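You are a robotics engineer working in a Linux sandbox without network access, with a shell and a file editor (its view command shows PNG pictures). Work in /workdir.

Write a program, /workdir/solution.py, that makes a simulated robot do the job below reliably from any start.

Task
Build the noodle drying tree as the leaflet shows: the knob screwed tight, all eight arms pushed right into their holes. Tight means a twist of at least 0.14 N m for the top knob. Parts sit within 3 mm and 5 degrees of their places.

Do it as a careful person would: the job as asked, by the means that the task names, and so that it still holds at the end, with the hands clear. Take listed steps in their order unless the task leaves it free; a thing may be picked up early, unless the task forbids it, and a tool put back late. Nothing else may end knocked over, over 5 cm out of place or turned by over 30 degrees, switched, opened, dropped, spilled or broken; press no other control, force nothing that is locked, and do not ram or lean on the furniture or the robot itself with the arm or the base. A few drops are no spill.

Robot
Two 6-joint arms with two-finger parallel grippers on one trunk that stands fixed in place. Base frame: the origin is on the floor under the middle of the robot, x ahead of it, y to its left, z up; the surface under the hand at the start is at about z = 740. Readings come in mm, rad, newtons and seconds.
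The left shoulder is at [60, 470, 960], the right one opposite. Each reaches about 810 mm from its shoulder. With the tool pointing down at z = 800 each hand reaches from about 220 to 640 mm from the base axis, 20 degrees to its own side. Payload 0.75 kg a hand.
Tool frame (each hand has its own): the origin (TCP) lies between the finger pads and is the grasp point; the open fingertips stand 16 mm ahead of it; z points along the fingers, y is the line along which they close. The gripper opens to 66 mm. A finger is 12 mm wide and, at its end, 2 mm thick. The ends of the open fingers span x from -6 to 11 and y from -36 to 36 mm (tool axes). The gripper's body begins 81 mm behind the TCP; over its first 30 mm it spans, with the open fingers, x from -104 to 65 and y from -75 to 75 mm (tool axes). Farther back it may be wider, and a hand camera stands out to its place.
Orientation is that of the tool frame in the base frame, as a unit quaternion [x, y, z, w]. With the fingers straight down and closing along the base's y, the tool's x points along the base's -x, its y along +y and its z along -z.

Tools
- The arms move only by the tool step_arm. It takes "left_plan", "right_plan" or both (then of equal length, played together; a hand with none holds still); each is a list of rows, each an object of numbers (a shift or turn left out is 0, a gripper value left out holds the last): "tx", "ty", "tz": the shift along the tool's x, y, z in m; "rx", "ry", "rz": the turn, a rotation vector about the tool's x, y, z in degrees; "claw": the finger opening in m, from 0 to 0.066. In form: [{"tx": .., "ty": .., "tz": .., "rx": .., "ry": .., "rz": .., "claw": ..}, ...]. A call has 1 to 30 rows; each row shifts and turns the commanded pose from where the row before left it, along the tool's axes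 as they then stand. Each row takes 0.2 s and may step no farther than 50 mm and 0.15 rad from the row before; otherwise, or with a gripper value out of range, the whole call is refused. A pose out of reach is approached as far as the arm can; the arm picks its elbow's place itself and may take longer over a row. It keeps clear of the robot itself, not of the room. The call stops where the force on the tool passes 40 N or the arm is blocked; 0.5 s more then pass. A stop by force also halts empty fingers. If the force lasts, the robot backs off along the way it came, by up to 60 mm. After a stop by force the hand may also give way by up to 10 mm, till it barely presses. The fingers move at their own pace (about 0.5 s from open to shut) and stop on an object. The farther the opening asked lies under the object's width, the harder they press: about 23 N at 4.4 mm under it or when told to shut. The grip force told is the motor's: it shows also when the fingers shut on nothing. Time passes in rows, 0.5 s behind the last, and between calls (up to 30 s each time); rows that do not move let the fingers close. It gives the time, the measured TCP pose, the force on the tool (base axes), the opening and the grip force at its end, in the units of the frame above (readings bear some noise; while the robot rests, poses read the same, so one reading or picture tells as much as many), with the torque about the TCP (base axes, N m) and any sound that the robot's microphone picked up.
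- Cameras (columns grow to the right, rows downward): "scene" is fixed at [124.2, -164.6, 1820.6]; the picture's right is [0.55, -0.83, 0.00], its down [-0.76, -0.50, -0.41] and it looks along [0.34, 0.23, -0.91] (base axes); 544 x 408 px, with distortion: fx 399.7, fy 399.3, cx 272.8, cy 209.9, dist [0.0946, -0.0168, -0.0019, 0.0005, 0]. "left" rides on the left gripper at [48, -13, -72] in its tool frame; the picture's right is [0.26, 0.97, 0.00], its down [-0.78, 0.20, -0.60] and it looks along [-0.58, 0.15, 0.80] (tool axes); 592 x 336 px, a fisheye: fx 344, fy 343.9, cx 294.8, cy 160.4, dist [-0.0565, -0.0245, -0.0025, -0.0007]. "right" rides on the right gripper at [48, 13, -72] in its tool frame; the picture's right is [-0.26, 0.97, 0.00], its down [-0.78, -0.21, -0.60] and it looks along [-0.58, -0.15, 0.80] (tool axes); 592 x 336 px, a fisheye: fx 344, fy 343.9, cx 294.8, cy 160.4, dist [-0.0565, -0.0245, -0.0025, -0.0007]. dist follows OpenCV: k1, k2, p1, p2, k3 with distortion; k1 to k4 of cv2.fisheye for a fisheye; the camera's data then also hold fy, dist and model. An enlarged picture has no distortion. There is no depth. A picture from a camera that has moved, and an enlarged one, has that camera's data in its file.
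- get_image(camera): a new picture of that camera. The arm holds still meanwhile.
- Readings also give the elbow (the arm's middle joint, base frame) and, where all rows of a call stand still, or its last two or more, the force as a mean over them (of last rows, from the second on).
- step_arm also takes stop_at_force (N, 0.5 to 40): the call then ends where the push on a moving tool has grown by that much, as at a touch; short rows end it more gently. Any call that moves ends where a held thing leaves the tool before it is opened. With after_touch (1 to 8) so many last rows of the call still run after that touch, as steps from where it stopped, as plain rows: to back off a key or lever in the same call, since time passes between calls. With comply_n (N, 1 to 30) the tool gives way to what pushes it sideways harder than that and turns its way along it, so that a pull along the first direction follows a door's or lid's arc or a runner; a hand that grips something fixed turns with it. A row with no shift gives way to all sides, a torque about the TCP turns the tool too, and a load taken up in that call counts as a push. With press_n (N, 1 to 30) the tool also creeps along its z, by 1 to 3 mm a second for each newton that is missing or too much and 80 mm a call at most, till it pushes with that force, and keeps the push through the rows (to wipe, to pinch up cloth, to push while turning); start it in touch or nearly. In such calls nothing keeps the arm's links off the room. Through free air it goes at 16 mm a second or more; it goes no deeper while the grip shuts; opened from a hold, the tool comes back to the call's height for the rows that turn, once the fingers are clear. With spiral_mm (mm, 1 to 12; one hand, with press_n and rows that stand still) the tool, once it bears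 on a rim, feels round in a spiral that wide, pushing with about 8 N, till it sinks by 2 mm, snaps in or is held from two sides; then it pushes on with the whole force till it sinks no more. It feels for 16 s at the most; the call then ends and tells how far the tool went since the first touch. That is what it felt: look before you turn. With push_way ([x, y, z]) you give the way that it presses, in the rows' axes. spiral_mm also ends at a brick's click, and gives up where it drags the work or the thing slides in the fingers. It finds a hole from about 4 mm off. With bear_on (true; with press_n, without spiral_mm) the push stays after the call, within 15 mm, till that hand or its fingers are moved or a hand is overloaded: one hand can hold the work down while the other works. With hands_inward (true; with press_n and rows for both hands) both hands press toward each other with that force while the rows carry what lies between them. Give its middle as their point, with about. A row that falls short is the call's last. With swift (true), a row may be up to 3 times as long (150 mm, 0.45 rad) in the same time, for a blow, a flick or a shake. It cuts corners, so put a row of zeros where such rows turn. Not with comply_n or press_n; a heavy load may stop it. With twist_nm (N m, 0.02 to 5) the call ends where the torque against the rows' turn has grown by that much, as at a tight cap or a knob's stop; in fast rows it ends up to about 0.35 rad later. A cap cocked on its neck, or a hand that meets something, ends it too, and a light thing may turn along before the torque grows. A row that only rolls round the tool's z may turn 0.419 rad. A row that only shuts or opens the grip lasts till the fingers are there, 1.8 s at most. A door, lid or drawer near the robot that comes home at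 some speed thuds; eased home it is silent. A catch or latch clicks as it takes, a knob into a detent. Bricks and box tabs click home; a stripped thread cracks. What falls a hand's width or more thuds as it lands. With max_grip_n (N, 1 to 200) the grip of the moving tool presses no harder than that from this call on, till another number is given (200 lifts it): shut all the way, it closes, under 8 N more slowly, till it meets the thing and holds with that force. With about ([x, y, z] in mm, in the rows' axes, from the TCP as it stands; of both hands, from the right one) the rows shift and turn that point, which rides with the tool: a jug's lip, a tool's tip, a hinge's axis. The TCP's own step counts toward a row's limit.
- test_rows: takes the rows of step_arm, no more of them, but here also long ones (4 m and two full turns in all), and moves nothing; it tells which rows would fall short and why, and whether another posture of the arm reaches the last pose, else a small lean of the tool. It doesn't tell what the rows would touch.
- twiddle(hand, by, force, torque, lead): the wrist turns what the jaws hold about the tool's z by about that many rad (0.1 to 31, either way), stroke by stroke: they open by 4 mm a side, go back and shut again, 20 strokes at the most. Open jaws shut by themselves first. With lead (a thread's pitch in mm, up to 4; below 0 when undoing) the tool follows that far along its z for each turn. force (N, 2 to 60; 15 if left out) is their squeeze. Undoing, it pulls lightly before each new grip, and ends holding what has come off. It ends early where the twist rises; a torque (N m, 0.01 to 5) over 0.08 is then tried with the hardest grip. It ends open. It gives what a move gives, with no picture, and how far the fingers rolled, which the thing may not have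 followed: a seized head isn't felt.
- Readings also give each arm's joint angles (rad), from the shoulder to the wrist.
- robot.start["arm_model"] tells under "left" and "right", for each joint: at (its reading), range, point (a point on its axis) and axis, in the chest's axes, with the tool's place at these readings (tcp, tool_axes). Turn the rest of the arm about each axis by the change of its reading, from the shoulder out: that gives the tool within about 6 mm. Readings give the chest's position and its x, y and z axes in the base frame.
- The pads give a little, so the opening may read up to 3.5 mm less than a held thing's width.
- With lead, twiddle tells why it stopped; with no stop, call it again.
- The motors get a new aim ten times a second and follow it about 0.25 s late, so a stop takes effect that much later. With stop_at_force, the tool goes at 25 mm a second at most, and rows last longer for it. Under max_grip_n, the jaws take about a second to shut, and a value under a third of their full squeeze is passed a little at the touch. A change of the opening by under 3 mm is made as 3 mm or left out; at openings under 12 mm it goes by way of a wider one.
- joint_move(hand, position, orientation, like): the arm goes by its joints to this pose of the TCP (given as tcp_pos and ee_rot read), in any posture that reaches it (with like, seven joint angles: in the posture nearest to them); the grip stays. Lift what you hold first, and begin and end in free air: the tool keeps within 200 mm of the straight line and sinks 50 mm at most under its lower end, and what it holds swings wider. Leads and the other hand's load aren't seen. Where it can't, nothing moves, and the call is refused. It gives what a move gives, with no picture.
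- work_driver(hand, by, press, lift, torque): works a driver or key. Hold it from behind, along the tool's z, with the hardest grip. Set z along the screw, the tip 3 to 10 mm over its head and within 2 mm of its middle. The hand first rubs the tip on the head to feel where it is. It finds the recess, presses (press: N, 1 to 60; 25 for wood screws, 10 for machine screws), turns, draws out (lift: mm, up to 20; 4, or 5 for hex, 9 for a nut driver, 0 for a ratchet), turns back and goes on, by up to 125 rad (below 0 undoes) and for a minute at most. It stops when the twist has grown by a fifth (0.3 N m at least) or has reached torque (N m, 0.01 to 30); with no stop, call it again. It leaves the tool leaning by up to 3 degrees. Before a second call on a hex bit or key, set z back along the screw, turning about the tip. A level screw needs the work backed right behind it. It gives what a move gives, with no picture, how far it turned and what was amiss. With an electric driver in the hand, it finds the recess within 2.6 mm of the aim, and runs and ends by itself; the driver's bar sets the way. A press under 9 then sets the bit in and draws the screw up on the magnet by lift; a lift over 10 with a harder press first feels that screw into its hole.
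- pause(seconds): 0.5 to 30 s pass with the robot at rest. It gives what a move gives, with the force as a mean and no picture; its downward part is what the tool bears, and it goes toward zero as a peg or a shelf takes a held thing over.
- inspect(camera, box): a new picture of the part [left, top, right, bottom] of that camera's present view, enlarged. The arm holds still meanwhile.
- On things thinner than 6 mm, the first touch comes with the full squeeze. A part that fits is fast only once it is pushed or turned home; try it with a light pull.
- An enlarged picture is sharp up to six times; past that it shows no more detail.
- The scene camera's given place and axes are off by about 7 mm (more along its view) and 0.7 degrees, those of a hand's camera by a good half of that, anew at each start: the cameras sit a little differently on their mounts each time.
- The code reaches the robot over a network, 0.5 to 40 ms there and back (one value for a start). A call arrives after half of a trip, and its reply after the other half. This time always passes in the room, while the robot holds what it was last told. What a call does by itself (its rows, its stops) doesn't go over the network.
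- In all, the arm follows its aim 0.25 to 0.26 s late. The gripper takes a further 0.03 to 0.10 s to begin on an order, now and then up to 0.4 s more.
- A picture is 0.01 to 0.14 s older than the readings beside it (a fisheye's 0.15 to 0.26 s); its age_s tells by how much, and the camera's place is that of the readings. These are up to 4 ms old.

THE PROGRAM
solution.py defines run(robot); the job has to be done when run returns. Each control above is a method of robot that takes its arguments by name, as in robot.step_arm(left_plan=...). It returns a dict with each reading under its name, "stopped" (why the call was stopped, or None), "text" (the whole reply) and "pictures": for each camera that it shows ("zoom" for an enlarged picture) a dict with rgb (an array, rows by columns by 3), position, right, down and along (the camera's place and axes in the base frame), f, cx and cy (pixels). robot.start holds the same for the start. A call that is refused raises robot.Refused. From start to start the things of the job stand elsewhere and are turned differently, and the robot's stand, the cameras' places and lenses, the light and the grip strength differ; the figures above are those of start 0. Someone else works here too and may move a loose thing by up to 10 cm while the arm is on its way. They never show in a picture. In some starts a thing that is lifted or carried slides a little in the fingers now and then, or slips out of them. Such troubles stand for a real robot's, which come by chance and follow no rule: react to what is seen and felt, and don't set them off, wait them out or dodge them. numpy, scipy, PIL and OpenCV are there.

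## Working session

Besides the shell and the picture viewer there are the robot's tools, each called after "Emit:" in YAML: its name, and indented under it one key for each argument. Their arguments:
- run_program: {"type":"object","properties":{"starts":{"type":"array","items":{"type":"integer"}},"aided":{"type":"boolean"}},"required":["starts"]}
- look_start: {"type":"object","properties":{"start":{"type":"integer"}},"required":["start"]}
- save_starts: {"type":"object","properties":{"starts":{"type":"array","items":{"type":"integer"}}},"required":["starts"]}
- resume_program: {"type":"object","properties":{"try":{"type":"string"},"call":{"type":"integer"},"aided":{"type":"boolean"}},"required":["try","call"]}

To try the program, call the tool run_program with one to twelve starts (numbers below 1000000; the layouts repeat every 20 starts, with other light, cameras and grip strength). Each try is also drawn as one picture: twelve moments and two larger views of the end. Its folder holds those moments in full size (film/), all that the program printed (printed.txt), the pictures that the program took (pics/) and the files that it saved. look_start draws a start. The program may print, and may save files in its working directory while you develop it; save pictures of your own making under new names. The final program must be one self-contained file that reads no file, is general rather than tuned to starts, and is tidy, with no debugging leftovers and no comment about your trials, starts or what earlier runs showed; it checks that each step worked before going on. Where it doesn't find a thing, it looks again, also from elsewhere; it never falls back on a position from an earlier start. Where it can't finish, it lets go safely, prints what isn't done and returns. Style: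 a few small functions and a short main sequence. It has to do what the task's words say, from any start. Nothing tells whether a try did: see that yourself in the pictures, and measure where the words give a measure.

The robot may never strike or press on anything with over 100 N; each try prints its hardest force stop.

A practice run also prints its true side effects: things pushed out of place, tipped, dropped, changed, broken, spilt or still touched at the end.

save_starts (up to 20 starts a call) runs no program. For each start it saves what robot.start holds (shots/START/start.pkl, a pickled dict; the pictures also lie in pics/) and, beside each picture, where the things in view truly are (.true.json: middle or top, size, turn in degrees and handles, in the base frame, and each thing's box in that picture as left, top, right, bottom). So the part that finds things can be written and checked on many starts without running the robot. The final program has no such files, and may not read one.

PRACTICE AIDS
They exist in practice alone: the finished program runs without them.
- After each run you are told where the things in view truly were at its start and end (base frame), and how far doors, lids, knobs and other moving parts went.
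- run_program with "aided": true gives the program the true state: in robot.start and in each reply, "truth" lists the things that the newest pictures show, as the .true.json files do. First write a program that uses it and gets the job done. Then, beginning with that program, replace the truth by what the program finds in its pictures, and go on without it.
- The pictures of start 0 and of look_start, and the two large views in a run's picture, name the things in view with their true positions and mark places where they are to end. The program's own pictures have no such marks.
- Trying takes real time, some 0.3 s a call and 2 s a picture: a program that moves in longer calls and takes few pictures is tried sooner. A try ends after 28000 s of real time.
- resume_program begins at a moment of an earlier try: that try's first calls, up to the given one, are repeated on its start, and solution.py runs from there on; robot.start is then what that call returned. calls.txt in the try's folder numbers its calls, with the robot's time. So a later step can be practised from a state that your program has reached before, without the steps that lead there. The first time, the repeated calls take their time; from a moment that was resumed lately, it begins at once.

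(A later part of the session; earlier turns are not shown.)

```bash
cd /workdir; cat src/40_arm.py src/50_workshop.py
```

```text
# ---------------------------------------------------------------- the arms

UPPER_ARM, FOREARM, HAND, ELBOW_BEND = 305.8, 300.0, 199.7, 0.1963
TOOL_AXES = turn([0, np.pi / 2, 0])
# How far a joint's command has to lead it against friction, for a falling and a rising angle.
LEAD = np.array([[-0.12, -1.8, -0.78, -0.1, -0.3, -0.15], [0.16, -0.2, -0.1, 0.15, 0.2, 0.15]]) * DEG
JITTER = np.array([0.05, 0.17, 0.12, 0.08, 0.08, 0.1]) * DEG
LEAST_MOVE = np.array([0.04, 0.04, 0.05, 0.15, 0.1, 0.2]) * DEG
ROW_KEYS = 'tx', 'ty', 'tz', 'rx', 'ry', 'rz'
OPEN = 66.0


def strain(q):
    """How awkward a posture is: near full stretch, near a straight wrist, or twisted."""
    return 0.15 / max(q[2] - 0.2, 0.01) + 0.15 / max(abs(q[4]) - 0.12, 0.01) + 0.15 * (q[3] ** 2 + 0.5 * q[5] ** 2)


class Arm:
    """One arm. Calibration sets the offsets of its joints, its shoulder's mount and its camera's."""

    def __init__(self, robot, side, readings):
        self.robot, self.side, self.readings = robot, side, readings
        self.sign = 1 if side == 'left' else -1
        self.mirror = np.array([self.sign, 1, 1, self.sign, 1, self.sign])
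        model = readings['arm_model'][side]
        self.used = [j for j, (low, high) in enumerate(model['range']) if high > low]
        self.limits = np.array(model['range'])[self.used].T
        self.shoulder = np.round(np.add(readings['chest position'], model['point'][1]))
        self.rest = np.array([-0.7 * self.sign, -0.5, 2.2, 0.0, 1.2, 0.0])
        self.offset, self.mount = np.zeros(6), pose(self.shoulder)
        self.picture = readings['pictures'][side]
        self.camera = self.told_camera = inv(self.told) @ Lens(self.picture).told
        self.forget_aim()

    def forget_aim(self):
        """After a stop, the robot goes on from where the arm stands."""
        self.extra_lead = np.zeros((2, 6))
        self.command = self.aim(self.q)

    def aim(self, q, ways=0):
        """The command that takes each joint to q as it falls (-1) or rises (1), or that holds it there (0)."""
        lead = LEAD * [1, 0.72 + np.sin(q[1] + ELBOW_BEND), 1, 1, 1, 1] + self.extra_lead
        return q - self.offset + lead.mean(0) + ways * (lead[1] - lead[0]) / 2

    def reading(self, name):
        return np.array(self.readings[f'{self.side}_{name}'])

    def angles(self, told):
        """The motors' angles, refined by a told tool pose. The right arm's are mirrored."""
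        read = self.reading('joint angles')[self.used] * self.mirror
        fine = min(self.postures(self.mount @ pose(-self.shoulder) @ told), key=lambda q: norm(q - read), default=read)
        return fine if norm(fine - read) < 0.1 else read

    @property
    def told(self):
        return pose(self.reading('tcp_pos'), Rotation.from_quat(self.reading('ee_rot')).as_matrix())

    @property
    def q(self):
        return self.angles(self.told) + self.offset

    @property
    def T(self):
        return self.forward(self.q)

    @property
    def gap(self):
        return float(self.reading('finger_gap'))

    def forearm(self, q):
        """The forearm's pose at the wrist, x along it."""
        waist, upper = yawed(-q[0]), q[1] + ELBOW_BEND
        axes = waist @ turn([0, q[1] + q[2] - np.pi / 2, 0])
        return self.mount @ pose(UPPER_ARM * waist @ [np.sin(upper), 0, np.cos(upper)] + FOREARM * axes[:, 0], axes)

    def forward(self, q):
        wrist = turn([-q[3], 0, 0]) @ turn([0, q[4], 0]) @ turn([-q[5], 0, 0])
        return self.forearm(q) @ pose(HAND * wrist[:, 0], wrist @ TOOL_AXES)

    def postures(self, T):
        """The two postures that put the tool at T, or none."""
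        w = (T[:3, 3] - HAND * T[:3, 2] - self.mount[:3, 3]) @ self.mount[:3, :3]
        span = norm(w)
        if not 120 < span < UPPER_ARM + FOREARM - 3:
            return []
        at_shoulder = np.arccos((UPPER_ARM ** 2 + span ** 2 - FOREARM ** 2) / (2 * UPPER_ARM * span))
        at_elbow = np.arccos((UPPER_ARM ** 2 + FOREARM ** 2 - span ** 2) / (2 * UPPER_ARM * FOREARM))
        q = [-bearing(w), np.arccos(w[2] / span) - at_shoulder - ELBOW_BEND, np.pi - at_elbow + ELBOW_BEND]
        M = self.forearm(q)[:3, :3].T @ T[:3, :3] @ TOOL_AXES.T
        return [np.array(q + [-np.arctan2(s * M[1, 0], -s * M[2, 0]), s * np.arccos(np.clip(M[0, 0], -1, 1)),
                              -np.arctan2(s * M[0, 1], s * M[0, 2])]) for s in (1, -1)]

    def solve(self, T, near=None):
        """The posture for T within the joints' ranges: the easiest one, or that nearest to near."""
        low, high = self.limits + self.offset + [[0.06], [-0.06]]
        return min((q for q in self.postures(T) if np.all((q > low) & (q < high))),
                   key=lambda q: strain(q) if near is None else norm(q - near), default=None)

    def viewing(self, point, azimuth, dip, distance, roll):
        """The posture in which the camera looks at a point, in that azimuth and that steeply down."""
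        along = yawed(azimuth) @ [np.cos(dip), 0, -np.sin(dip)]
        R = turn(roll * along) @ pointing(azimuth, np.pi / 2 - dip) @ aligning(self.camera[:3, 2], UP)
        return self.solve(pose(point - distance * along - R @ self.camera[:3, 3], R))

    def straight(self, q, T, step):
        """The postures on a straight line from posture q to the tool pose T, or None."""
        start, path = self.forward(q), [q]
        gap = gap_to(start, T)
        count = int(max(norm(gap[:3]), 300 * norm(gap[3:])) / step) + 1
        for k in range(1, count + 1):
            path.append(self.solve(nudged(start, gap * k / count), path[-1]))
            if path[-1] is None or abs(path[-1][4]) < 0.1 or np.abs(path[-1] - path[-2]).max() > 0.25 + step / 60:
                return None
        return path[1:]

    def body(self, q, gap):
        """The arm's shapes and their poses."""
        T = self.forward(q)
        fingers = [(FINGERS[side], T @ pose([0, side * gap / 2, 0])) for side in (1, -1)]
        return fingers + [(PALM[self.side], T), (FOREARM_SHAPE, self.forearm(q))]

    def call(self, name, **options):
        try:
            reply = getattr(self.robot, name)(**options)
        except self.robot.Refused as refusal:
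            self.forget_aim()
            raise Trouble(f'the {self.side} arm refused: {refusal}')
        self.readings.update(reply)
        return reply

    def rows_to(self, command):
        before, self.command = self.command, command
        for count in itertools.count(1):
            poses = [self.forward(before + (command - before) * k / count) for k in range(count + 1)]
            steps = [inv(A) @ B for A, B in zip(poses, poses[1:])]
            steps = np.array([np.r_[D[:3, 3] / 1000, turn_of(D[:3, :3]) / DEG] for D in steps])
            if norm(steps[:, :3]).max() < 0.049 and norm(steps[:, 3:]).max() < 8.4:
                return [dict(zip(ROW_KEYS, map(float, step))) for step in steps]

    def play(self, rows, **options):
        for k in range(0, len(rows), 30):
            reply = self.call('step_arm', **{f'{self.side}_plan': rows[k:k + 30]}, **options)
            if reply['stopped'] or 'out of reach' in reply['text']:
                self.forget_aim()
                raise Trouble(f"the {self.side} arm fell short: {reply['stopped'] or 'out of reach'}")

    def swing(self, q):
        """Go by the joints. This gets past a straight wrist, and ends the drift that relative rows build up."""
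        self.extra_lead, like = np.zeros((2, 6)), np.zeros(7)
        self.command = self.aim(q)
        T, like[self.used] = pose(self.shoulder) @ inv(self.mount) @ self.forward(self.command), self.command * self.mirror
        reply = self.call('joint_move', hand=self.side, position=T[:3, 3].tolist(), like=like.tolist(),
                          orientation=Rotation.from_matrix(T[:3, :3]).as_quat().tolist())
        if reply['stopped']:
            self.forget_aim()
            raise Trouble(f"the {self.side} arm fell short: {reply['stopped']}")

    def follow(self, path, learn=0.0):
        """Run through postures, leading each joint by its friction. In free air, learn that lead from the miss."""
        rows, start = [], self.q
        moving = np.abs(np.array(path) - start).max(0) > LEAST_MOVE
        for before, q in zip([start, *path], path):
            ways = moving * np.sign(q - before)
            for p in [q] if rows else [before, q]:
                rows += self.rows_to(self.aim(p, ways))
        self.play(rows + [{}] * 2)
        self.extra_lead += learn * np.array([ways < 0, ways > 0]) * np.clip(path[-1] - self.q, -0.01, 0.01)

    def glide(self, T, step=12.0):
        path = self.straight(self.q, T, step)
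        if path is None:
            raise Trouble(f'out of reach for the {self.side} arm')
        self.follow(path)

    def settle(self, T, tries=6, tip=np.eye(4), along=1.0):
        """Bring the tool to T by short moves. The miss counts at the tip, a pose in the tool's frame; along weighs its z.

        A stiff joint jumps as it starts, so it is held wherever the others can make up for it.
        """
        def miss(q):
            return gap_to(np.eye(4), inv(T @ tip) @ self.forward(q) @ tip) * [1, 1, along, 50, 50, 50]

        for k in range(tries):
            q, options = self.q, []
            J = np.transpose([miss(q + 1e-4 * step) - miss(q) for step in np.eye(6)]) / 1e-4
            for free in itertools.product([1], (0, 1), (0, 1), [1], [1], [1]):
                change = -np.linalg.solve((J * free).T @ (J * free) + 100 * np.eye(6), (J * free).T @ miss(q))
                options.append((np.hypot(norm(miss(q + change)), np.linalg.norm(J * free * JITTER)), change))
            expected, change = min(options, key=lambda option: option[0])
            if norm(miss(q)) < expected + 0.1 * k:
                break
            self.follow([q + change * share for share in (0.5, 1)], 0.5)

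    def relax(self):
        """Aim between the leads, where friction holds the arm still."""
        self.play(self.rows_to(self.aim(self.q)))

    def roll(self, to, step=0.4, **options):
        """Turn the last joint alone. Returns why it was stopped, if it was."""
        count = int(abs(to - self.command[5]) / step) + 1
        rows = [{'rz': float((self.command[5] - to) / count / DEG)}] * count
        stopped = self.call('step_arm', **{f'{self.side}_plan': rows}, **options)['stopped']
        self.command = np.r_[self.command[:5], to]
        if stopped:
            self.forget_aim()
        return stopped

    def set_gap(self, gap):
        self.play([{'claw': float(np.clip(gap, 0, OPEN)) / 1000}, {}])

# ---------------------------------------------------------------- the workshop

TUCKED = -0.35, 1.5
HOLDING = np.array([0.0, -0.2, 1.85, 0.0, 1.3, 0.0])
# Shifts of the tool: up, toward the shoulder, back along the fingers and to the side.
WAYS_OUT = np.array([(70, 0, 0, 0), (0, 0, 70, 0), (150, 40, 0, 0), (60, 0, 120, 0), (230, 100, 0, 0), (100, 180, 0, 0),
                     (50, 20, 0, 120), (50, 20, 0, -120), (200, 150, 0, 130), (200, 150, 0, -130)])


def spread(mm, degrees):
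    """Spreads for a pose; each may be one number or three, in base axes."""
    return np.r_[np.broadcast_to(mm, 3), np.broadcast_to(degrees, 3) * DEG] + 1e-6


class Room:
    """What one arm and its load have to keep clear of as things stand now, or once it is alone."""

    def __init__(self, shop, arm, without=(), alone=False):
        self.arm, partner = arm, shop.partner(arm)
        self.floor = min([TABLE] + [t.corners[:, 2].min() for t in without])
        self.load = [(t.shape, inv(arm.T) @ t.T) for t in shop.things if t.rides_on(arm)]
        standing = [(t.shape, t.T) for t in shop.things if not t.rides_on(arm) and t not in without] + shop.keep_out
        self.large = [(shape, inv(T)) for shape, T in standing if shape.solids[0].radius > 100]
        self.points = np.vstack([apply(T, shape.skin) for shape, T in standing] + [np.zeros((1, 3))])
        self.partner = np.vstack([apply(T, shape.skin) for shape, T in partner.body(partner.rest if alone else partner.q, partner.gap)])

    def make_way(self, shift):
        """Leave the other arm room to make that shift."""
        self.partner = np.r_[self.partner, self.partner + shift]

    def clearance(self, q, gap, loaded=False):
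        least, tool = 100.0, self.arm.forward(q)
        for shape, T in self.arm.body(q, gap) + [(shape, tool @ grip) for shape, grip in self.load if loaded]:
            corners, back = apply(T, shape.corners), inv(T)
            least = min(least, corners[:, 2].min() - self.floor, shape.distance(apply(back, self.points)),
                        shape.distance(apply(back, self.partner)) - 10,
                        *(large.distance(apply(N, corners)) for large, N in self.large))
        return least

    def ways_out(self, q):
        """Postures to pass on leaving q: raised, drawn in, backed off, to the side, or with the arm tucked up."""
        T = self.arm.forward(q)
        inward = unit((self.arm.shoulder - T[:3, 3]) * [1, 1, 0])
        ways = np.array([UP, inward, -T[:3, 2], np.cross(UP, inward)])
        found = [self.arm.solve(pose(shift @ ways) @ T, q) for shift in WAYS_OUT]
        found = [p for p in found if p is not None]
        return found + [np.r_[q[0] + swing, TUCKED, q[3:]] for swing in (0, -0.4, 0.4)]

    def route(self, goal, gap, margin=25):
        """Postures between which the arm can swing to the goal, by the shortest free way; or None."""
        arm = self.arm
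        nodes = [goal, arm.q, *self.ways_out(goal), *self.ways_out(arm.q)]
        room = cache(lambda k: self.clearance(nodes[k], gap, True))

        def is_free(a, b):
            steps = between(arm, nodes[a], nodes[b], 20)
            return (b == 1 or room(b) > 0.8 * margin) and all(
                self.clearance(steps[k], gap, True) > min(margin, room(a) - 2 + 3 * k, room(b) - 2 + 3 * (len(steps) - 1 - k))
                for k in sorted(range(len(steps)), key=lambda k: k % 5))

        ways, left = [(0, 0, [0])], set(range(len(nodes)))
        while ways:
            _, length, way = heapq.heappop(ways)
            if way[-1] in left and (len(way) == 1 or is_free(*way[-2:])):
                if way[-1] == 1:
                    return [nodes[k] for k in way[::-1]]
                left.remove(way[-1])
                for k in left:
                    further = length + 0.3 + norm(nodes[k] - nodes[way[-1]])
                    heapq.heappush(ways, (further + norm(nodes[k] - nodes[1]), further, way + [k]))
        return None


def between(arm, a, b, step):
    """Postures from a to b, about step apart at the tool."""
    ways = [gap_to(arm.forward(a + (b - a) * s), arm.forward(a + (b - a) * (s + 0.25))) for s in (0, 0.25, 0.5, 0.75)]
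    length = max(sum(max(norm(way[:3]), 250 * norm(way[3:])) for way in ways), 150 * np.abs(b - a).max())
    count = int(np.ceil(length / step - 0.01))
    return [a + (b - a) * (k + 1) / count for k in range(count)]


def hidden_share(screens, eye, points):
    return np.any([solid.hides(apply(inv(T), eye), apply(inv(T), points)) for shape, T in screens for solid in shape.solids], 0).mean()


def placed(view):
    """A hand's view, placed by its arm's calibration."""
    q = view.angles + view.arm.offset
    view.T = view.arm.forward(q) @ view.arm.camera
    view.screens = [(shape, inv(view.T) @ T) for shape, T in view.arm.body(q, view.gap)[:2] + view.beside]
    return view


class Workshop:
    """The two arms and what is known of the things on the table."""

    def __init__(self, robot):
        self.robot, readings = robot, dict(robot.start)
        self.left, self.right = Arm(robot, 'left', readings), Arm(robot, 'right', readings)
        self.things, self.keep_out, self.table_edge = [], [], 0.0
        self.last_seen, self.ruled_out = [], {}

    def partner(self, arm):
        return self.right if arm is self.left else self.left

    def nearest_first(self, point):
        return sorted((self.left, self.right), key=lambda arm: norm(arm.shoulder - point))

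    def all(self, kind):
        return [thing for thing in self.things if thing.kind == kind]

    def __getitem__(self, kind):
        return self.all(kind)[0]

    def loose(self):
        return [thing for thing in self.things if thing.carrier is None]

    def load(self, arm):
        return next((thing for thing in self.things if thing.carrier is arm), None)

    def lose(self, part):
        self.things.remove(part)
        self.last_seen = [part.at]

    def room_at(self, points, things, overhang=0):
        """How far points on the table are from its near edge, from the zones to keep out of and from these things."""
        shapes = [(thing.shape, thing.T) for thing in things] + self.keep_out
        sides = [ConvexHull(apply(T, shape.corners)[:, :2]).equations for shape, T in shapes]
        return np.min([points[..., 0] + overhang - self.table_edge] + [(points[..., :2] @ s[:, :2].T + s[:, 2]).max(-1) for s in sides], 0)

    def park(self, arm):
        """Put an arm out of the way; one that holds a part stays over the table."""
        rest = HOLDING if self.load(arm) else arm.rest
        if np.abs(arm.q - rest).max() > 0.2:
            self.travel(arm, rest)

    def travel(self, arm, goal):
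        """Swing the arm to a posture by a free way."""
        room = Room(self, arm)
        route = room.route(goal, arm.gap) or room.route(goal, arm.gap, 12) or room.route(goal, arm.gap, 3)
        if route is None:
            raise Trouble(f'no free way for the {arm.side} arm')
        arm.swing(arm.q)
        steps = [q for a, b in zip(route, route[1:]) for q in between(arm, a, b, 6)]
        for straight_wrist, stretch in itertools.groupby(steps, key=lambda q: abs(q[4]) < 0.16):
            stretch = list(stretch)
            if straight_wrist:
                arm.swing(stretch[-1])
            else:
                eased = 0.5 - 0.5 * np.cos(np.linspace(0, np.pi, len(stretch) // 4 + 3)[1:])
                arm.follow([stretch[k] for k in np.round(eased * (len(stretch) - 1)).astype(int)])

    def look(self, arm, points=None):
        """A view from the arm's camera, enlarged around the points if there are any."""
        arm.call('pause', seconds=0.5)
        if points is None:
            picture = self.robot.get_image(camera=arm.side)['pictures'][arm.side]
        else:
            window = Lens(arm.picture).window(apply(inv(arm.T @ arm.camera), points))
            picture = self.robot.inspect(camera=arm.side, box=window)['pictures']['zoom']
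        view = View(picture)
        view.arm, view.angles, view.gap = arm, arm.angles(view.told @ inv(arm.told_camera)), arm.gap
        view.poses = {thing: thing.T @ inv(thing.place) for thing in self.things}
        partner = self.partner(arm)
        view.beside = partner.body(partner.q, partner.gap)
        return placed(view)

    def refine(self, views, loose, shaky=(), reach=6.0):
        """Fit the poses of the loose things {thing: spread}, carriers first, and of the shaky views' cameras.

        Returns, for each thing, the share of its outline that found an edge.
        """
        things, shaky = list(loose), list(shaky)
        poses = [thing.T for thing in things]
        then = [[view.poses[t] @ t.place if isinstance(t.carrier, Arm) else t.T for t in things] for view in views]
        hidden = [(t.shape, t.T) for t in self.things if t not in loose]

        def moved(stood, x):
            shifts = {}
            for thing, T, dx in zip(things, stood, x.reshape(-1, 6)):
                shifts[thing] = shifts.get(thing.carrier, np.eye(4)) @ nudged(T @ thing.pivot, dx) @ inv(T @ thing.pivot)
            return [shifts[thing] @ T for thing, T in zip(things, stood)]

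        def model(x):
            sway = dict(zip(shaky, x.reshape(-1, 6)[len(things):]))
            cameras = [inv(nudged(view.T, sway[view]) if view in sway else view.T) for view in views]
            return [camera @ T for camera, stood in zip(cameras, then) for T in moved(stood, x)]

        spreads = np.concatenate([*loose.values()] + [spread(1.5, 0.3)] * len(shaky))
        x = None
        for grain, reaches in (reach / 10, (10, 7, 5)), (reach / 25, (7, 4)), (reach / 60, (5, 3, 2.5)):
            coarse = [v.shrunk(grain * v.f[0] / max(min(norm(gap_to(v.T, T)[:3]) for T in poses), 80), hidden) for v in views]
            x, found, count = fit([(v, t.shape) for v in coarse for t in things], model, spreads, reaches, x)
        for thing, T in zip(things, moved(poses, x)):
            thing.T = T
        for view, dx in zip(shaky, x.reshape(-1, 6)[len(things):]):
            view.T = nudged(view.T, dx)
        found, count = (a.reshape(len(views), -1).sum(0) for a in (found * count, count))
        return dict(zip(things, found / (count + 10)))

    def watch(self, arm, points, azimuth, dip, distance, subjects=(), unlike=()):
        """Bring the arm's camera to look at some points, as nearly as it can in that azimuth and that steeply down.

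        The azimuth counts from the shoulder's bearing, inward. The direction differs from those of the views unlike.
        The other hand is left room to go on with a part that it holds.
        """
        partner, room, options = self.partner(arm), Room(self, arm), []
        point, gap = np.mean(points, 0), arm.gap if self.load(arm) else OPEN
        if held := self.load(partner):
            room.make_way(-40 * held.axis)
        for aside, steeper, farther, roll in itertools.product(range(-75, 76, 15), (0, -10, -22, 12, 25), (0, 50, 110), (0, 30, -30)):
            heading = bearing(point - arm.shoulder) - arm.sign * (azimuth + aside) * DEG
            q = arm.viewing(point, heading, (dip + steeper) * DEG, distance + farther, roll * DEG)
            if q is not None and abs(q[4]) > 0.2:
                options.append((0.5 * strain(q) + abs(aside) / 20 + abs(steeper) / 15 + farther / 70 + abs(roll) / 80, q))
        screens = partner.body(partner.q, partner.gap) + [(t.shape, t.T) for t in self.things if t not in subjects]
        spots = [[p for p in around(middle, 14) if all(shape.distance(apply(inv(T), [p])) > 1 for shape, T in screens)]
                 or [middle + 14 * UP] for middle in points]
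        for most_hidden, (_, q) in itertools.product((0.3, 0.7), sorted(options, key=lambda option: option[0])):
            eye = (arm.forward(q) @ arm.camera)[:3, 3]
            alike = any(abs(unit(eye - point) @ unit(view.T[:3, 3] - point)) > 0.75 for view in unlike)
            if (not alike and all(hidden_share(screens + arm.body(q, OPEN)[:2], eye, group) < most_hidden for group in spots)
                    and room.clearance(q, gap, True) > 20 and room.route(q, arm.gap)):
                self.travel(arm, q)
                return arm.set_gap(gap) if gap - arm.gap > 3 else None
        raise Trouble(f'no place for the {arm.side} camera')
```

```bash
cd /workdir; cat src/55_search.py src/57_survey.py
```

```text
# ---------------------------------------------------------------- looking for things

FLIP = pose(R=turn([np.pi, 0, 0]))
LYING = turn([0, np.pi / 2, 0])
KIT = {'post': 1, 'red hub': 1, 'dark hub': 1, 'long sleeve': 1, 'washer': 1, 'short sleeve': 1, 'knob': 1, 'dowel': 8}
SLABS = 'parts board', 'dowel board', 'base'
REDNESS = {'red hub': (0.55, 2), 'dark hub': (0.1, 0.55), 'knob': (0.15, 0.6), 'washer': (-0.1, 0.5)}


def spot_slab(views, kind, low, high, yaws):
    """The pose of a board or the base, found by its being bluer or redder than the table on all four sides."""
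    width, depth, height = np.ptp(SHAPES[kind].solids[0].corners, axis=0)
    plan = Plan(views, low, high, TABLE + height, 6)
    tint = plan.tint(RED, GREEN) if kind == 'base' else plan.tint(BLUE, RED)
    edges, options = plan.rises(tint.clip(np.median(tint[plan.cover > 0.05]))), []
    sides = [Shape([line]).outline(UP, 6) for line in frame(width, depth, 0).lines]
    for R in map(yawed, yaws):
        scores = np.prod([plan.scores(edges, points @ R.T, ways @ R.T).clip(0) + 0.05 for points, ways in sides], 0)
        options.append((scores.max(), R, plan.points.reshape(-1, 3)[scores.argmax()]))
    _, R, (x, y, _) = max(options, key=lambda option: option[0])
    return pose([x, y, TABLE + half_length(kind)], R)


def ways_to_rest(kind):
    """A part's axes at rest, the height of what it rests on, and the yaws in degrees that differ from above."""
    if kind in ('post', 'dowel'):
        return [(LYING, height, range(0, 180, 3)) for height in (4, 18)]
    return [(np.eye(3), 4, range(0, 90, 15) if 'hub' in kind else [0])] + [(LYING, 4, range(0, 180, 12))] * (kind != 'washer')


def from_above(shape, R):
    eye = 400 * R[2]
    points, ways = shape.outline(eye, 3)
    seen = ~np.any([solid.hides(eye, points) for solid in shape.solids], 0)
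    return points[seen] @ R.T, ways[seen] @ R.T


def guesses(shop, views, kind, centre, radius):
    """Poses at which a part's outline shows all round from above, and its colour too."""
    known = [(t.shape, t.T) for t in shop.things if 'board' not in t.kind]
    for R, height, yaws in ways_to_rest(kind):
        points, ways = from_above(SHAPES[kind], R)
        z, rim = TABLE + height - (SHAPES[kind].corners @ R[2]).min(), radius + norm(points).max()
        plan = Plan(views, centre - rim, centre + rim, z + np.median(points[:, 2]), 2.5, known)
        (least, most), redness = REDNESS.get(kind, (0.0, 0.6)), cv2.blur(plan.tint(RED, GREEN), (5, 5))
        possible = (redness > least) & (redness < most) & (shop.room_at(plan.points, []) > 0)
        for point in shop.ruled_out.get(kind, []):
            possible &= level_span(plan.points, point) > 15
        sides = [np.cos(bearing((points / np.ptp(points, axis=0).clip(1)).T) - k * np.pi / 2) > 0.7 for k in range(4)]
        scores = possible * np.array([np.prod([plan.scores(plan.edges, points[s] @ Y.T, ways[s] @ Y.T) for s in sides], 0)
                                      for Y in map(yawed, np.radians(yaws))])
        for _ in range(3):
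            k, row, column = np.unravel_index(scores.argmax(), scores.shape)
            if scores.max() > 0.1 ** 4:
                yield pose([*plan.points[row, column, :2], z], yawed(yaws[k] * DEG) @ R)
            scores[:, norm(plan.points - plan.points[row, column]) < 25] = 0


def best_views(views, point):
    def merit(view):
        pixel = view.pixels_of(point)
        return (view.shows(pixel, 20) and view.clear[int(pixel[1]), int(pixel[0])]) / norm(point - view.T[:3, 3])
    return [view for view in sorted(views, key=merit, reverse=True)[:6] if merit(view)]


def agreement(shop, views, thing, play, reach=6.0):
    """Fit one thing to the views. Enlarged ones show more than their cameras' places are known to, so these may sway."""
    views = [copy(view) for view in views]
    return shop.refine(views, {thing: play}, [view for view in views if view.model is None and len(views) > 1], reach)[thing]


def likeliest(shop, views, part, poses, play, reach=6.0):
    """Fit a part from the one of these poses that the views bear out best. Returns how well they do."""
    options = []
    for part.T in poses:
        options.append((shop.refine(views, {part: play}, reach=reach)[part], part.T))
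    share, part.T = max(options, key=lambda option: option[0])
    return share


def best_fit(shop, views, kind, poses, least):
    """A part at the one of these poses that the views bear out best, or None."""
    options = [(least, None)]
    for T in poses:
        part, near = Thing(kind, T, sure=False), best_views(views, T[:3, 3])
        if len(near) > 1:
            options.append((agreement(shop, near, part, spread(4, [6, 6, 15])), part))
    return max(options, key=lambda option: option[0])[1]


def spot(shop, views, kind, poses, least):
    """Add the part that is at one of these poses, if any is. The knob's and the post's ends take a second look."""
    part = best_fit(shop, views, kind, poses, least)
    if part and kind == 'knob':
        axes = [np.eye(3), FLIP[:3, :3]] + [yawed(k * np.pi / 5) @ LYING for k in range(10)]
        part = best_fit(shop, views, kind, [pose(part.at, R) for R in axes], 0)
    if part and kind == 'post':
        part = best_fit(shop, views, kind, [backed(part.T, s) @ end for s in range(-48, 49, 8) for end in (np.eye(4), FLIP)], 0)
    if part:
        part.level_out(np.pi if kind == 'knob' else 4 * DEG)
        shop.things.append(part)
    return part


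def confirm(shop, views, thing, least=0.33, reach=6.0):
    """Refine the pose of a thing that lies still, if the views show it there."""
    T = thing.T
    if agreement(shop, views, thing, spread([4, 4, 0.8], [0.7, 0.7, 5]), reach) < least:
        thing.T = T
        return False
    thing.level_out(np.pi if thing.kind == 'knob' else 4 * DEG)
    return True


def sweep(shop, centre):
    """Views of the table all round a point."""
    arm, views = shop.nearest_first(centre)[0], []
    shop.park(shop.partner(arm))
    for shift in (-130, -130), (100, -130), (200, 0), (100, 130), (-130, 130), (-50, 0):
        with suppress(Trouble):
            shop.watch(arm, [np.r_[centre[:2] + shift, TABLE]], 0, 65, 380, shop.things)
            views.append(shop.look(arm))
    return views


def follow_up(shop, views, slab):
    """Find a board or the base again after it has been moved. Returns whether the views show it."""
    T = slab.T
    slab.T = spot_slab(views, slab.kind, slab.at - 260, slab.at + 260, bearing(T[:3, 0]) + np.arange(-44, 45, 2) * DEG)
    found = confirm(shop, views, slab)
    slab.T = slab.T if found else T
    return found


def take_stock(shop, views, centre):
    """Check the loose things that the views show, then look in them for the parts that are missing.

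    A part that shows neither at its old place nor elsewhere is left to a closer look.
    """
    doubted = []
    for thing in shop.loose():
        near = best_views(views, thing.at)
        if len(near) < 2 or confirm(shop, near, thing):
            continue
        if thing.kind in SLABS:
            follow_up(shop, views, thing)
        else:
            shop.things.remove(thing)
            doubted.append(thing)
    for kind, count in KIT.items():
        for _ in range(count - len(shop.all(kind))):
            spot(shop, views, kind, guesses(shop, views, kind, centre, 270), 0.35)
    for part in doubted:
        if len(shop.all(part.kind)) < KIT[part.kind] and all(norm(part.at - other.at) > 15 for other in shop.things):
            shop.things.append(part)


def locate_base(shop):
    """Look at the base, and search for it if it is not there."""
    base = shop['base']
    arm = min(shop.nearest_first(base.at), key=lambda arm: shop.load(arm) is not None)
    shop.park(shop.partner(arm))
    shop.watch(arm, [base.at], 0, 55, 330, shop.things)
    if not confirm(shop, [shop.look(arm, base.corners)], base, 0.5, 10) and not follow_up(shop, sweep(shop, base.at), base):
        raise Trouble('the base is not seen')


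def locate(shop, part):
    """Look closely at a loose part, from three sides if need be. Returns the part as it lies there, or None."""
    arm, views = shop.nearest_first(part.at)[0], []
    shop.park(shop.partner(arm))
    for azimuth, dip in (0, 60), (45, 45), (-45, 45):
        with suppress(Trouble):
            shop.watch(arm, [part.at], azimuth, dip, 190 + part.shape.solids[0].radius, [part], views)
            views.append(shop.look(arm, np.vstack([part.corners, around(part.at, 55)])))
            if part.sure and confirm(shop, views, part, 0.4):
                return part
    if len(views) < 2 and part.sure:
        raise Trouble(f'no good look at the {part.kind}')
    shop.things.remove(part)
    seen = spot(shop, views, part.kind, [part.T, *guesses(shop, views, part.kind, part.at, 30)], 0.3)
    if seen:
        seen.sure = True
    elif part.sure:
        shop.last_seen = [part.at]
    else:
        shop.ruled_out.setdefault(part.kind, []).append(part.at)
    return seen


def find(shop, kind):
    """A loose part of that kind: one that is known, else one near the last place, else one anywhere on the table."""
    def known():
        parts = sorted((part for part in shop.loose() if part.kind == kind), key=lambda part: (not part.sure, -part.at[1]))
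        return locate(shop, parts[0]) if parts else None

    if part := known():
        return part
    near = shop.table_edge + 150
    for centre in shop.last_seen + [(near, 0), (near, 320), (near, -320), (near + 220, 320), (near + 180, 0)]:
        centre = np.r_[centre[:2], TABLE]
        views = sweep(shop, centre)
        for _ in range(2):
            take_stock(shop, views, centre)
            if part := known():
                return part
    raise Hopeless(f'found no {kind} on the table')


# ---------------------------------------------------------------- the survey

# The left arm's views for the calibration; the right arm's are their mirror images. Per view: the point
# looked at, the azimuth from the shoulder's bearing, the dip, the distance and the roll (mm and degrees).
SCAN = ((450, 150, 40, 70, 450, 0), (450, 300, 20, 80, 350, 0), (600, 300, 20, 60, 400, 0), (450, 300, -20, 40, 450, -90),
        (500, 0, 0, 40, 450, -90), (500, 0, 40, 40, 450, -90), (450, 150, 40, 40, 400, 45), (450, 150, -40, 105, 300, 90))
# Rounds of the calibration, from coarse to fine: how far the pictures are shrunk, and the reaches in pixels.
ROUNDS = [[(12, (6, 5, 4, 3)), (8, (5, 4, 3))], [(8, (6, 4, 3)), (5, (5, 4))], [(3, (6, 4, 3)), (2, (4, 3)), (1, (4, 3, 2))]]
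ROBOT_PLATE = box((-200, 205), (-650, 650), (740, 835))
LEAFLET = Shape(solids=[Solid([(x, y, z) for x, z in ((0, 740), (155, 1010), (400, 740), (400, 1010)) for y in (-620, 0)])])


def scan(shop, arm):
    shop.park(shop.partner(arm))
    for x, y, aside, dip, distance, roll in SCAN:
        point = np.array([x, arm.sign * y, TABLE])
        heading = bearing(point - arm.shoulder) + arm.sign * aside * DEG
        shop.travel(arm, arm.viewing(point, heading, dip * DEG, distance, arm.sign * roll * DEG))
        yield shop.look(arm)


def calibrate(shop, views, things, stages):
    """Fit the joints' offsets, the mounts of shoulders and cameras, and the things' places to the views.

    Returns the share of the outlines that found an edge.
    """
    arms, stood = (shop.left, shop.right), [thing.T for thing in things]
    spreads = np.r_[np.tile(np.r_[np.full(6, 2 * DEG), spread(4, 0.3), spread(1.5, 0.25)], 2), np.tile([50, 50, 0.3], len(things))]
    x = np.zeros(len(spreads))
    x[:36] = np.ravel([np.r_[a.offset, gap_to(a.told_camera, a.camera), gap_to(pose(a.shoulder), a.mount)] for a in arms])

    def model(x):
        for arm, (offset, camera, mount) in zip(arms, x[:36].reshape(2, 3, 6)):
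            arm.offset, arm.camera, arm.mount = offset, nudged(arm.told_camera, camera), nudged(pose(arm.shoulder), mount)
        poses, seen = [slid(T, dx) for T, dx in zip(stood, x[36:].reshape(-1, 3))], []
        for view in views:
            tool = inv(view.arm.camera)
            room = tool @ inv(view.arm.forward(view.angles + view.arm.offset))
            seen += [room @ T for T in poses] + [tool @ pose([0, side * view.gap / 2, 0]) for side in FINGER_EDGES]
        return seen

    shapes = [thing.shape for thing in things] + list(FINGER_EDGES.values())
    for factor, reaches in stages:
        coarse = [view.shrunk(factor) for view in views]
        x, found, count = fit([(view, shape) for view in coarse for shape in shapes], model, spreads, reaches, x)
        model(x)
        views = [placed(view) for view in views]
    for thing, T, dx in zip(things, stood, x[36:].reshape(-1, 3)):
        thing.T = slid(T, dx)
    return np.average(found, weights=count + 1e-6)


def table_edge(views, base):
    plan = Plan(views, (130, -400), (base.at[0] - 110, 400), TABLE, 4)
    return plan.points[0, np.argmax(plan.edges[0].mean(0) * plan.rises(plan.tint(RED, GREEN))[0].mean(0)), 0]


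def survey(shop):
    """Calibrate the arms on the boards and the base, then find the parts."""
    shop.things = []
    shop.keep_out = [(box((150, 1100), (-600, 750), (740, 870)) + box((600, 1100), (-600, 750), (870, 1020)), np.eye(4))]
    left, right = list(scan(shop, shop.left)), list(scan(shop, shop.right))
    slant, square = np.arange(-30, 31, 3) * DEG, np.arange(0, 90, 3) * DEG
    for stages in ROUNDS:
        shop.things = [Thing(kind, spot_slab(views, kind, (200, y0), (800, y1), yaws)) for kind, views, y0, y1, yaws in (
            ('parts board', left, -50, 650, slant), ('dowel board', right, -600, 100, slant), ('base', left + right, -300, 300, square))]
        found = calibrate(shop, left + right, shop.things, stages)
    if found < 0.5:
        raise Trouble('the calibration does not fit the pictures')
    shop.table_edge, rack = table_edge(left + right, shop['base']), shop['dowel board'].T
    shop.keep_out = [(ROBOT_PLATE, np.eye(4)), (LEAFLET, pose([rack[0, 3] + 120, 0, 0]))]
    shop.things += [Thing('dowel', rack @ pose([0, y, 18.5], LYING)) for y in np.arange(-122.5, 123, 35)]
    shop.things += [Thing('post', shop['parts board'].T @ pose([3, 115, 21], LYING))]
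    centre = shop['parts board'].at + [45, 0, 0]
    take_stock(shop, left + right + sweep(shop, centre), centre)
    return True
```

```bash
cd /workdir; cat src/60_handle.py
```

```text
# ---------------------------------------------------------------- taking and carrying

# Per part, in the order of preference: the hand's leans from the part's axis in degrees (below zero with the
# camera toward the part's top), the heights on that axis to grip at, and how far toward the fingertips it lies.
GRIPS = {
    'post': ((68, 76, 84), (-46, -30, -10, 20, 42, 82), (0, 8, 12)),
    'long sleeve': ((55, 65, 75), (20, 32), (0, 6)),
    'dark hub': ((42, 48, 30), (5, 7, 9), (2, 6)),
    'short sleeve': ((45, 55, 65), (4, 10), (0, 6)),
    'red hub': ((25, 35, 15, 45), (4, 6, 8), (2, 6)),
    'washer': ((20, 30, 10, 38), (1.5, 3, 4, 5), (11.5,)),
    'knob': ((0,), (2, 5), (8,)),
    'dowel': ((-60, 60, -75, 75, 90, -90), (20, 0, 35, 50), (7, 11, 13.5)),
}
PASSING_GRIPS = dict(GRIPS, knob=((48, 35, 60, 135), (0, 2), (8, 11)), dowel=((55, -55, 62, -62, 70, -70, 85, -85), (28, 20), (7, 11, 13.5)))
DRAGGING_GRIPS = (68, 62, 76), (-46, -38), (0, 8)
WIDTHS = {'post': 14, 'long sleeve': 32, 'short sleeve': 32, 'dark hub': 60, 'red hub': 60, 'washer': 40, 'knob': 30, 'dowel': 9}
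RELEASE = {kind: width + 12 for kind, width in WIDTHS.items()} | {'dowel': 36}
RETREAT = dict.fromkeys(WIDTHS, 45) | {'knob': 24}


class Seat:
    """A part's place on its anchor, or in the room. It may go there turned by any multiple of pitch degrees.

    It comes along -z: it is measured at the height hover, and enters its seat at the height entry.
    """

    def __init__(self, kind, anchor, place, entry, hover, pitch, lying=False):
        self.kind, self.anchor, self.place, self.lying = kind, anchor, place, lying
        self.entry, self.hover, self.pitch = entry, hover, pitch
        turns = [yawed(angle * DEG) for angle in range(0, 360, pitch)]
        self.spins = [a @ LYING @ b for a in turns for b in turns] if lying else turns
        self.spin, self.fastened = self.spins[0], kind != 'knob'

    @property
    def T(self):
        return self.anchor.T @ self.place if self.anchor else self.place

    def above(self, height):
        return self.T @ pose([0, 0, height], self.spin)

    def tool(self, part, height):
        return self.above(height) @ inv(part.place)

    def close_in(self, part, height, tries):
        """Settle a held part at that height, with its leading end in line."""
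        part.carrier.settle(self.tool(part, height), tries, backed(part.place, half_length(part.kind)), 0.4)

    def height(self, part):
        return (inv(self.T) @ part.T)[2, 3]

    def engages(self, part):
        """Whether the part is in line with the seat, and no higher than where it hovers."""
        offset = inv(self.T) @ part.T
        return norm(offset[:2, 3]) < 12 and -8 < offset[2, 3] < self.hover + 8 and offset[2, 2] > 0.95

    def take_spin_of(self, part):
        self.spin = max(self.spins, key=lambda spin: np.sum(self.T[:3, :3] @ spin * part.T[:3, :3]))

    def postures(self, arm, grip):
        """The costs, spins and hovering postures with which a part in that grip can be seated, best first."""
        options, spin = [], self.spin
        for self.spin in self.spins:
            high = arm.solve(self.above(self.hover + 4) @ grip)
            low = None if high is None else arm.solve(self.above(0) @ grip)
            if low is not None:
                upward = max((self.above(0) @ grip)[2, 2] + 0.3, 0)
                options.append((strain(high) + strain(low) + 2 * np.abs(high - low).max() + 3 * upward, self.spin, high))
        self.spin = spin
        return sorted(options, key=lambda option: option[0])

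    def choose(self, room, grip):
        """Settle on the best spin for which the hand's way is free; returns the hovering posture or None."""
        for _, self.spin, q in self.postures(room.arm, grip)[:16]:
            down = room.arm.straight(q, self.above(0) @ grip, 25)
            back = down and room.arm.straight(down[-1], backed(self.above(0) @ grip, RETREAT[self.kind]), 25)
            if back and all(room.clearance(p, RELEASE[self.kind]) > 1 for p in [q] + down + back):
                return q
        return None


def run_up(part):
    """From how far the hand comes up to a part. There is little reach to spare over the stud."""
    return 27 if part.kind == 'knob' and part.entered else 55


def plan_grasp(shop, arm, part, seat, grips):
    """The best free grasp that also reaches the seat: the tool's pose in the part's frame, and the opening."""
    options, seating = [], {}
    for (i, lean), (j, height), (k, depth) in itertools.product(*map(enumerate, grips)):
        for azimuth in range(0, 360, 90 if part.kind == 'post' else 15):
            grip = pose([0, 0, height], pointing(azimuth * DEG, lean * DEG)) @ pose([-4.5 * (lean != 0), 0, -depth])
            key = i, j, k, azimuth % seat.pitch
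            for side in (np.eye(4), FLIP)[:1 if part.kind in ('post', 'knob') or seat.engages(part) else 2]:
                T = part.T @ side @ grip
                q = arm.solve(T) if T[2, 2] < -0.15 else None
                if q is not None:
                    if key not in seating:
                        seating[key] = min([option[0] for option in seat.postures(arm, grip)] + [np.inf])
                    options.append((strain(q) + seating[key] / 2 + 0.2 * (i + j + k) + 3 * abs(T[2, 1]), key, grip, side, q))
    room, later = (Room(shop, arm, [part], alone) for alone in (part.carrier is not shop.partner(arm), True))
    if isinstance(part.carrier, Arm):
        room.make_way(-RETREAT[part.kind] * part.carrier.T[:3, 2])
    blocked, routes = set(), 5
    for cost, key, grip, side, q in sorted(options, key=lambda option: option[0])[:400]:
        for opening in np.minimum(WIDTHS[part.kind] + np.array([16, 9]), OPEN):
            if cost < np.inf and routes and key not in blocked and room.clearance(q, opening) > 1.5:
                path = arm.straight(q, backed(part.T @ side @ grip, run_up(part)), 14)
                if not path or any(room.clearance(p, opening) < 3 for p in path):
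                    continue
                if seat.choose(later, grip) is None:
                    blocked.add(key)
                elif room.route(path[-1], opening):
                    part.T = part.T @ side
                    return grip, opening
                else:
                    routes -= 1
                break
    return None


def holds(arm, part):
    return abs(arm.gap + 1.5 - WIDTHS[part.kind]) < 3.5


def take(shop, arm, part, grip, opening):
    """Close the hand on a part, after a last look from just before it."""
    arm.set_gap(opening)
    shop.travel(arm, arm.solve(backed(part.T @ grip, run_up(part)), arm.solve(part.T @ grip)))
    planned = part.at
    if not confirm(shop, [shop.look(arm, np.vstack([part.corners, around(part.at, 40)]))], part, 0.3, 8):
        raise Trouble(f'the {part.kind} is no longer where it was')
    if norm(part.at - planned) > 7:
        raise Trouble(f'the {part.kind} has moved')
    T = part.T @ grip
    arm.glide(backed(T, 26))
    arm.settle(backed(T, 26), 3, along=0.4)
    arm.glide(backed(T, 3), 6)
    arm.settle(T)
    arm.set_gap(0)
    if not holds(arm, part):
        let_go(arm, part)
        raise Trouble(f'the fingers did not close on the {part.kind}')
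    part.ride_on(arm)
    part.place[1, 3] = 0


def let_go(arm, part):
    arm.relax()
    arm.set_gap(RELEASE[part.kind])
    arm.glide(backed(arm.T, RETREAT[part.kind]), 8)


def carry(shop, arm, part, seat):
    """Bring a held part to hover over its seat. Returns whether the arm reaches it."""
    q = seat.choose(Room(shop, arm, alone=True), inv(part.place))
    if q is not None:
        shop.park(shop.partner(arm))
        shop.travel(arm, q)
        arm.glide(seat.tool(part, seat.hover), 2)
    return q is not None


def places_to_put_down(shop, arm, kind, taker, avoid=()):
    """Seats on the bare table within the arm's reach, the handiest for the taker first."""
    points = np.array([(x, y, TABLE) for x in range(260, 700, 30) for y in range(-500, 560, 30)])
    standing = [thing for thing in shop.things if not isinstance(thing.carrier, Arm)]
    room = shop.room_at(points, [*standing, *avoid]) - SHAPES[kind].solids[0].radius
    cost = np.maximum(level_span(points, taker.shoulder), 480) - 2 * np.minimum(room, 30)
    best = [points[k] for k in np.argsort(cost) if room[k] > 12 and level_span(points[k], arm.shoulder) < 680][:24:2]
    upright = [Seat(kind, None, pose(point + half_length(kind) * UP), 0, 25, 15) for point in best]
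    lying = [Seat(kind, None, pose(point + WIDTHS[kind] / 2 * UP), 0, 25, 45, lying=True) for point in best]
    return lying if kind in ('post', 'dowel') else upright + lying * (kind == 'knob')


def meeting_places(shop, giver):
    """Seats in the air over the tree, where a dowel lies across between the arms."""
    return [Seat('dowel', None, pose([shop['post'].at[0] + x, 0, z], turn([side * giver.sign * np.pi / 2, 0, 0])), 0, 0, 15)
            for side in (-1, 1) for x, z in ((110, 1030), (40, 1060), (-30, 1080))]


def stopovers(shop, arm, seat):
    """Where an arm can leave a part that it cannot bring to its seat, so that it can be taken on from there."""
    if seat.kind == 'dowel':
        yield from meeting_places(shop, arm)
        return
    if seat.kind == 'knob':
        yield seat
    taker = shop.nearest_first(seat.T[:3, 3])[0]
    for place in places_to_put_down(shop, arm, seat.kind, taker):
        if place.lying or plan_grasp(shop, taker, Thing(seat.kind, place.T), seat, GRIPS[seat.kind]):
            yield place


def pick(shop, part, ways, lift=50):
    """Take a part in the first of the ways (arm, seat, grips) that is open. Returns the arm."""
    for arm, seat, grips in ways:
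        if grasp := plan_grasp(shop, arm, part, seat, grips):
            shop.park(shop.partner(arm))
            take(shop, arm, part, *grasp)
            if lift:
                arm.glide(lifted(arm.T, lift))
            return arm
    raise Trouble(f'no hand can take the {part.kind}')


def fetch(shop, part, seat):
    """Take a part so that it can go to its seat, or else so that it can be passed on."""
    arms = shop.nearest_first(part.at)
    direct = ((arm, seat, GRIPS[part.kind]) for arm in arms)
    passing = ((arm, stop, PASSING_GRIPS[part.kind]) for arm in arms for stop in stopovers(shop, arm, seat))
    if seat.engages(part):
        pick(shop, part, direct, lift=0)
    else:
        pick(shop, part, itertools.chain(direct, passing))


def put_down(shop, arm, part, seats):
    for seat in seats:
        if carry(shop, arm, part, seat):
            arm.glide(seat.tool(part, 6), 4)
            for height in 2, -1.5:
                arm.settle(seat.tool(part, height), 1)
            part.ride_on(None)
            part.sure = False
            return let_go(arm, part)
    raise Trouble(f'no place to put the {part.kind} down')


def set_aside(shop, part, avoid=()):
    """Put a part down on the bare table, clear of the things to avoid."""
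    def places(arm):
        return places_to_put_down(shop, arm, part.kind, arm, avoid)

    if not isinstance(part.carrier, Arm):
        pick(shop, part, ((arm, place, PASSING_GRIPS[part.kind]) for arm in shop.nearest_first(part.at) for place in places(arm)))
    put_down(shop, part.carrier, part, places(part.carrier))


def hand_over(shop, giver, part, seat):
    taker = shop.partner(giver)
    for meeting in meeting_places(shop, giver):
        if carry(shop, giver, part, meeting) and (grasp := plan_grasp(shop, taker, part, seat, GRIPS[part.kind])):
            giver.relax()
            take(shop, taker, part, *grasp)
            return let_go(giver, part)
    raise Trouble(f'the {part.kind} cannot change hands')
```

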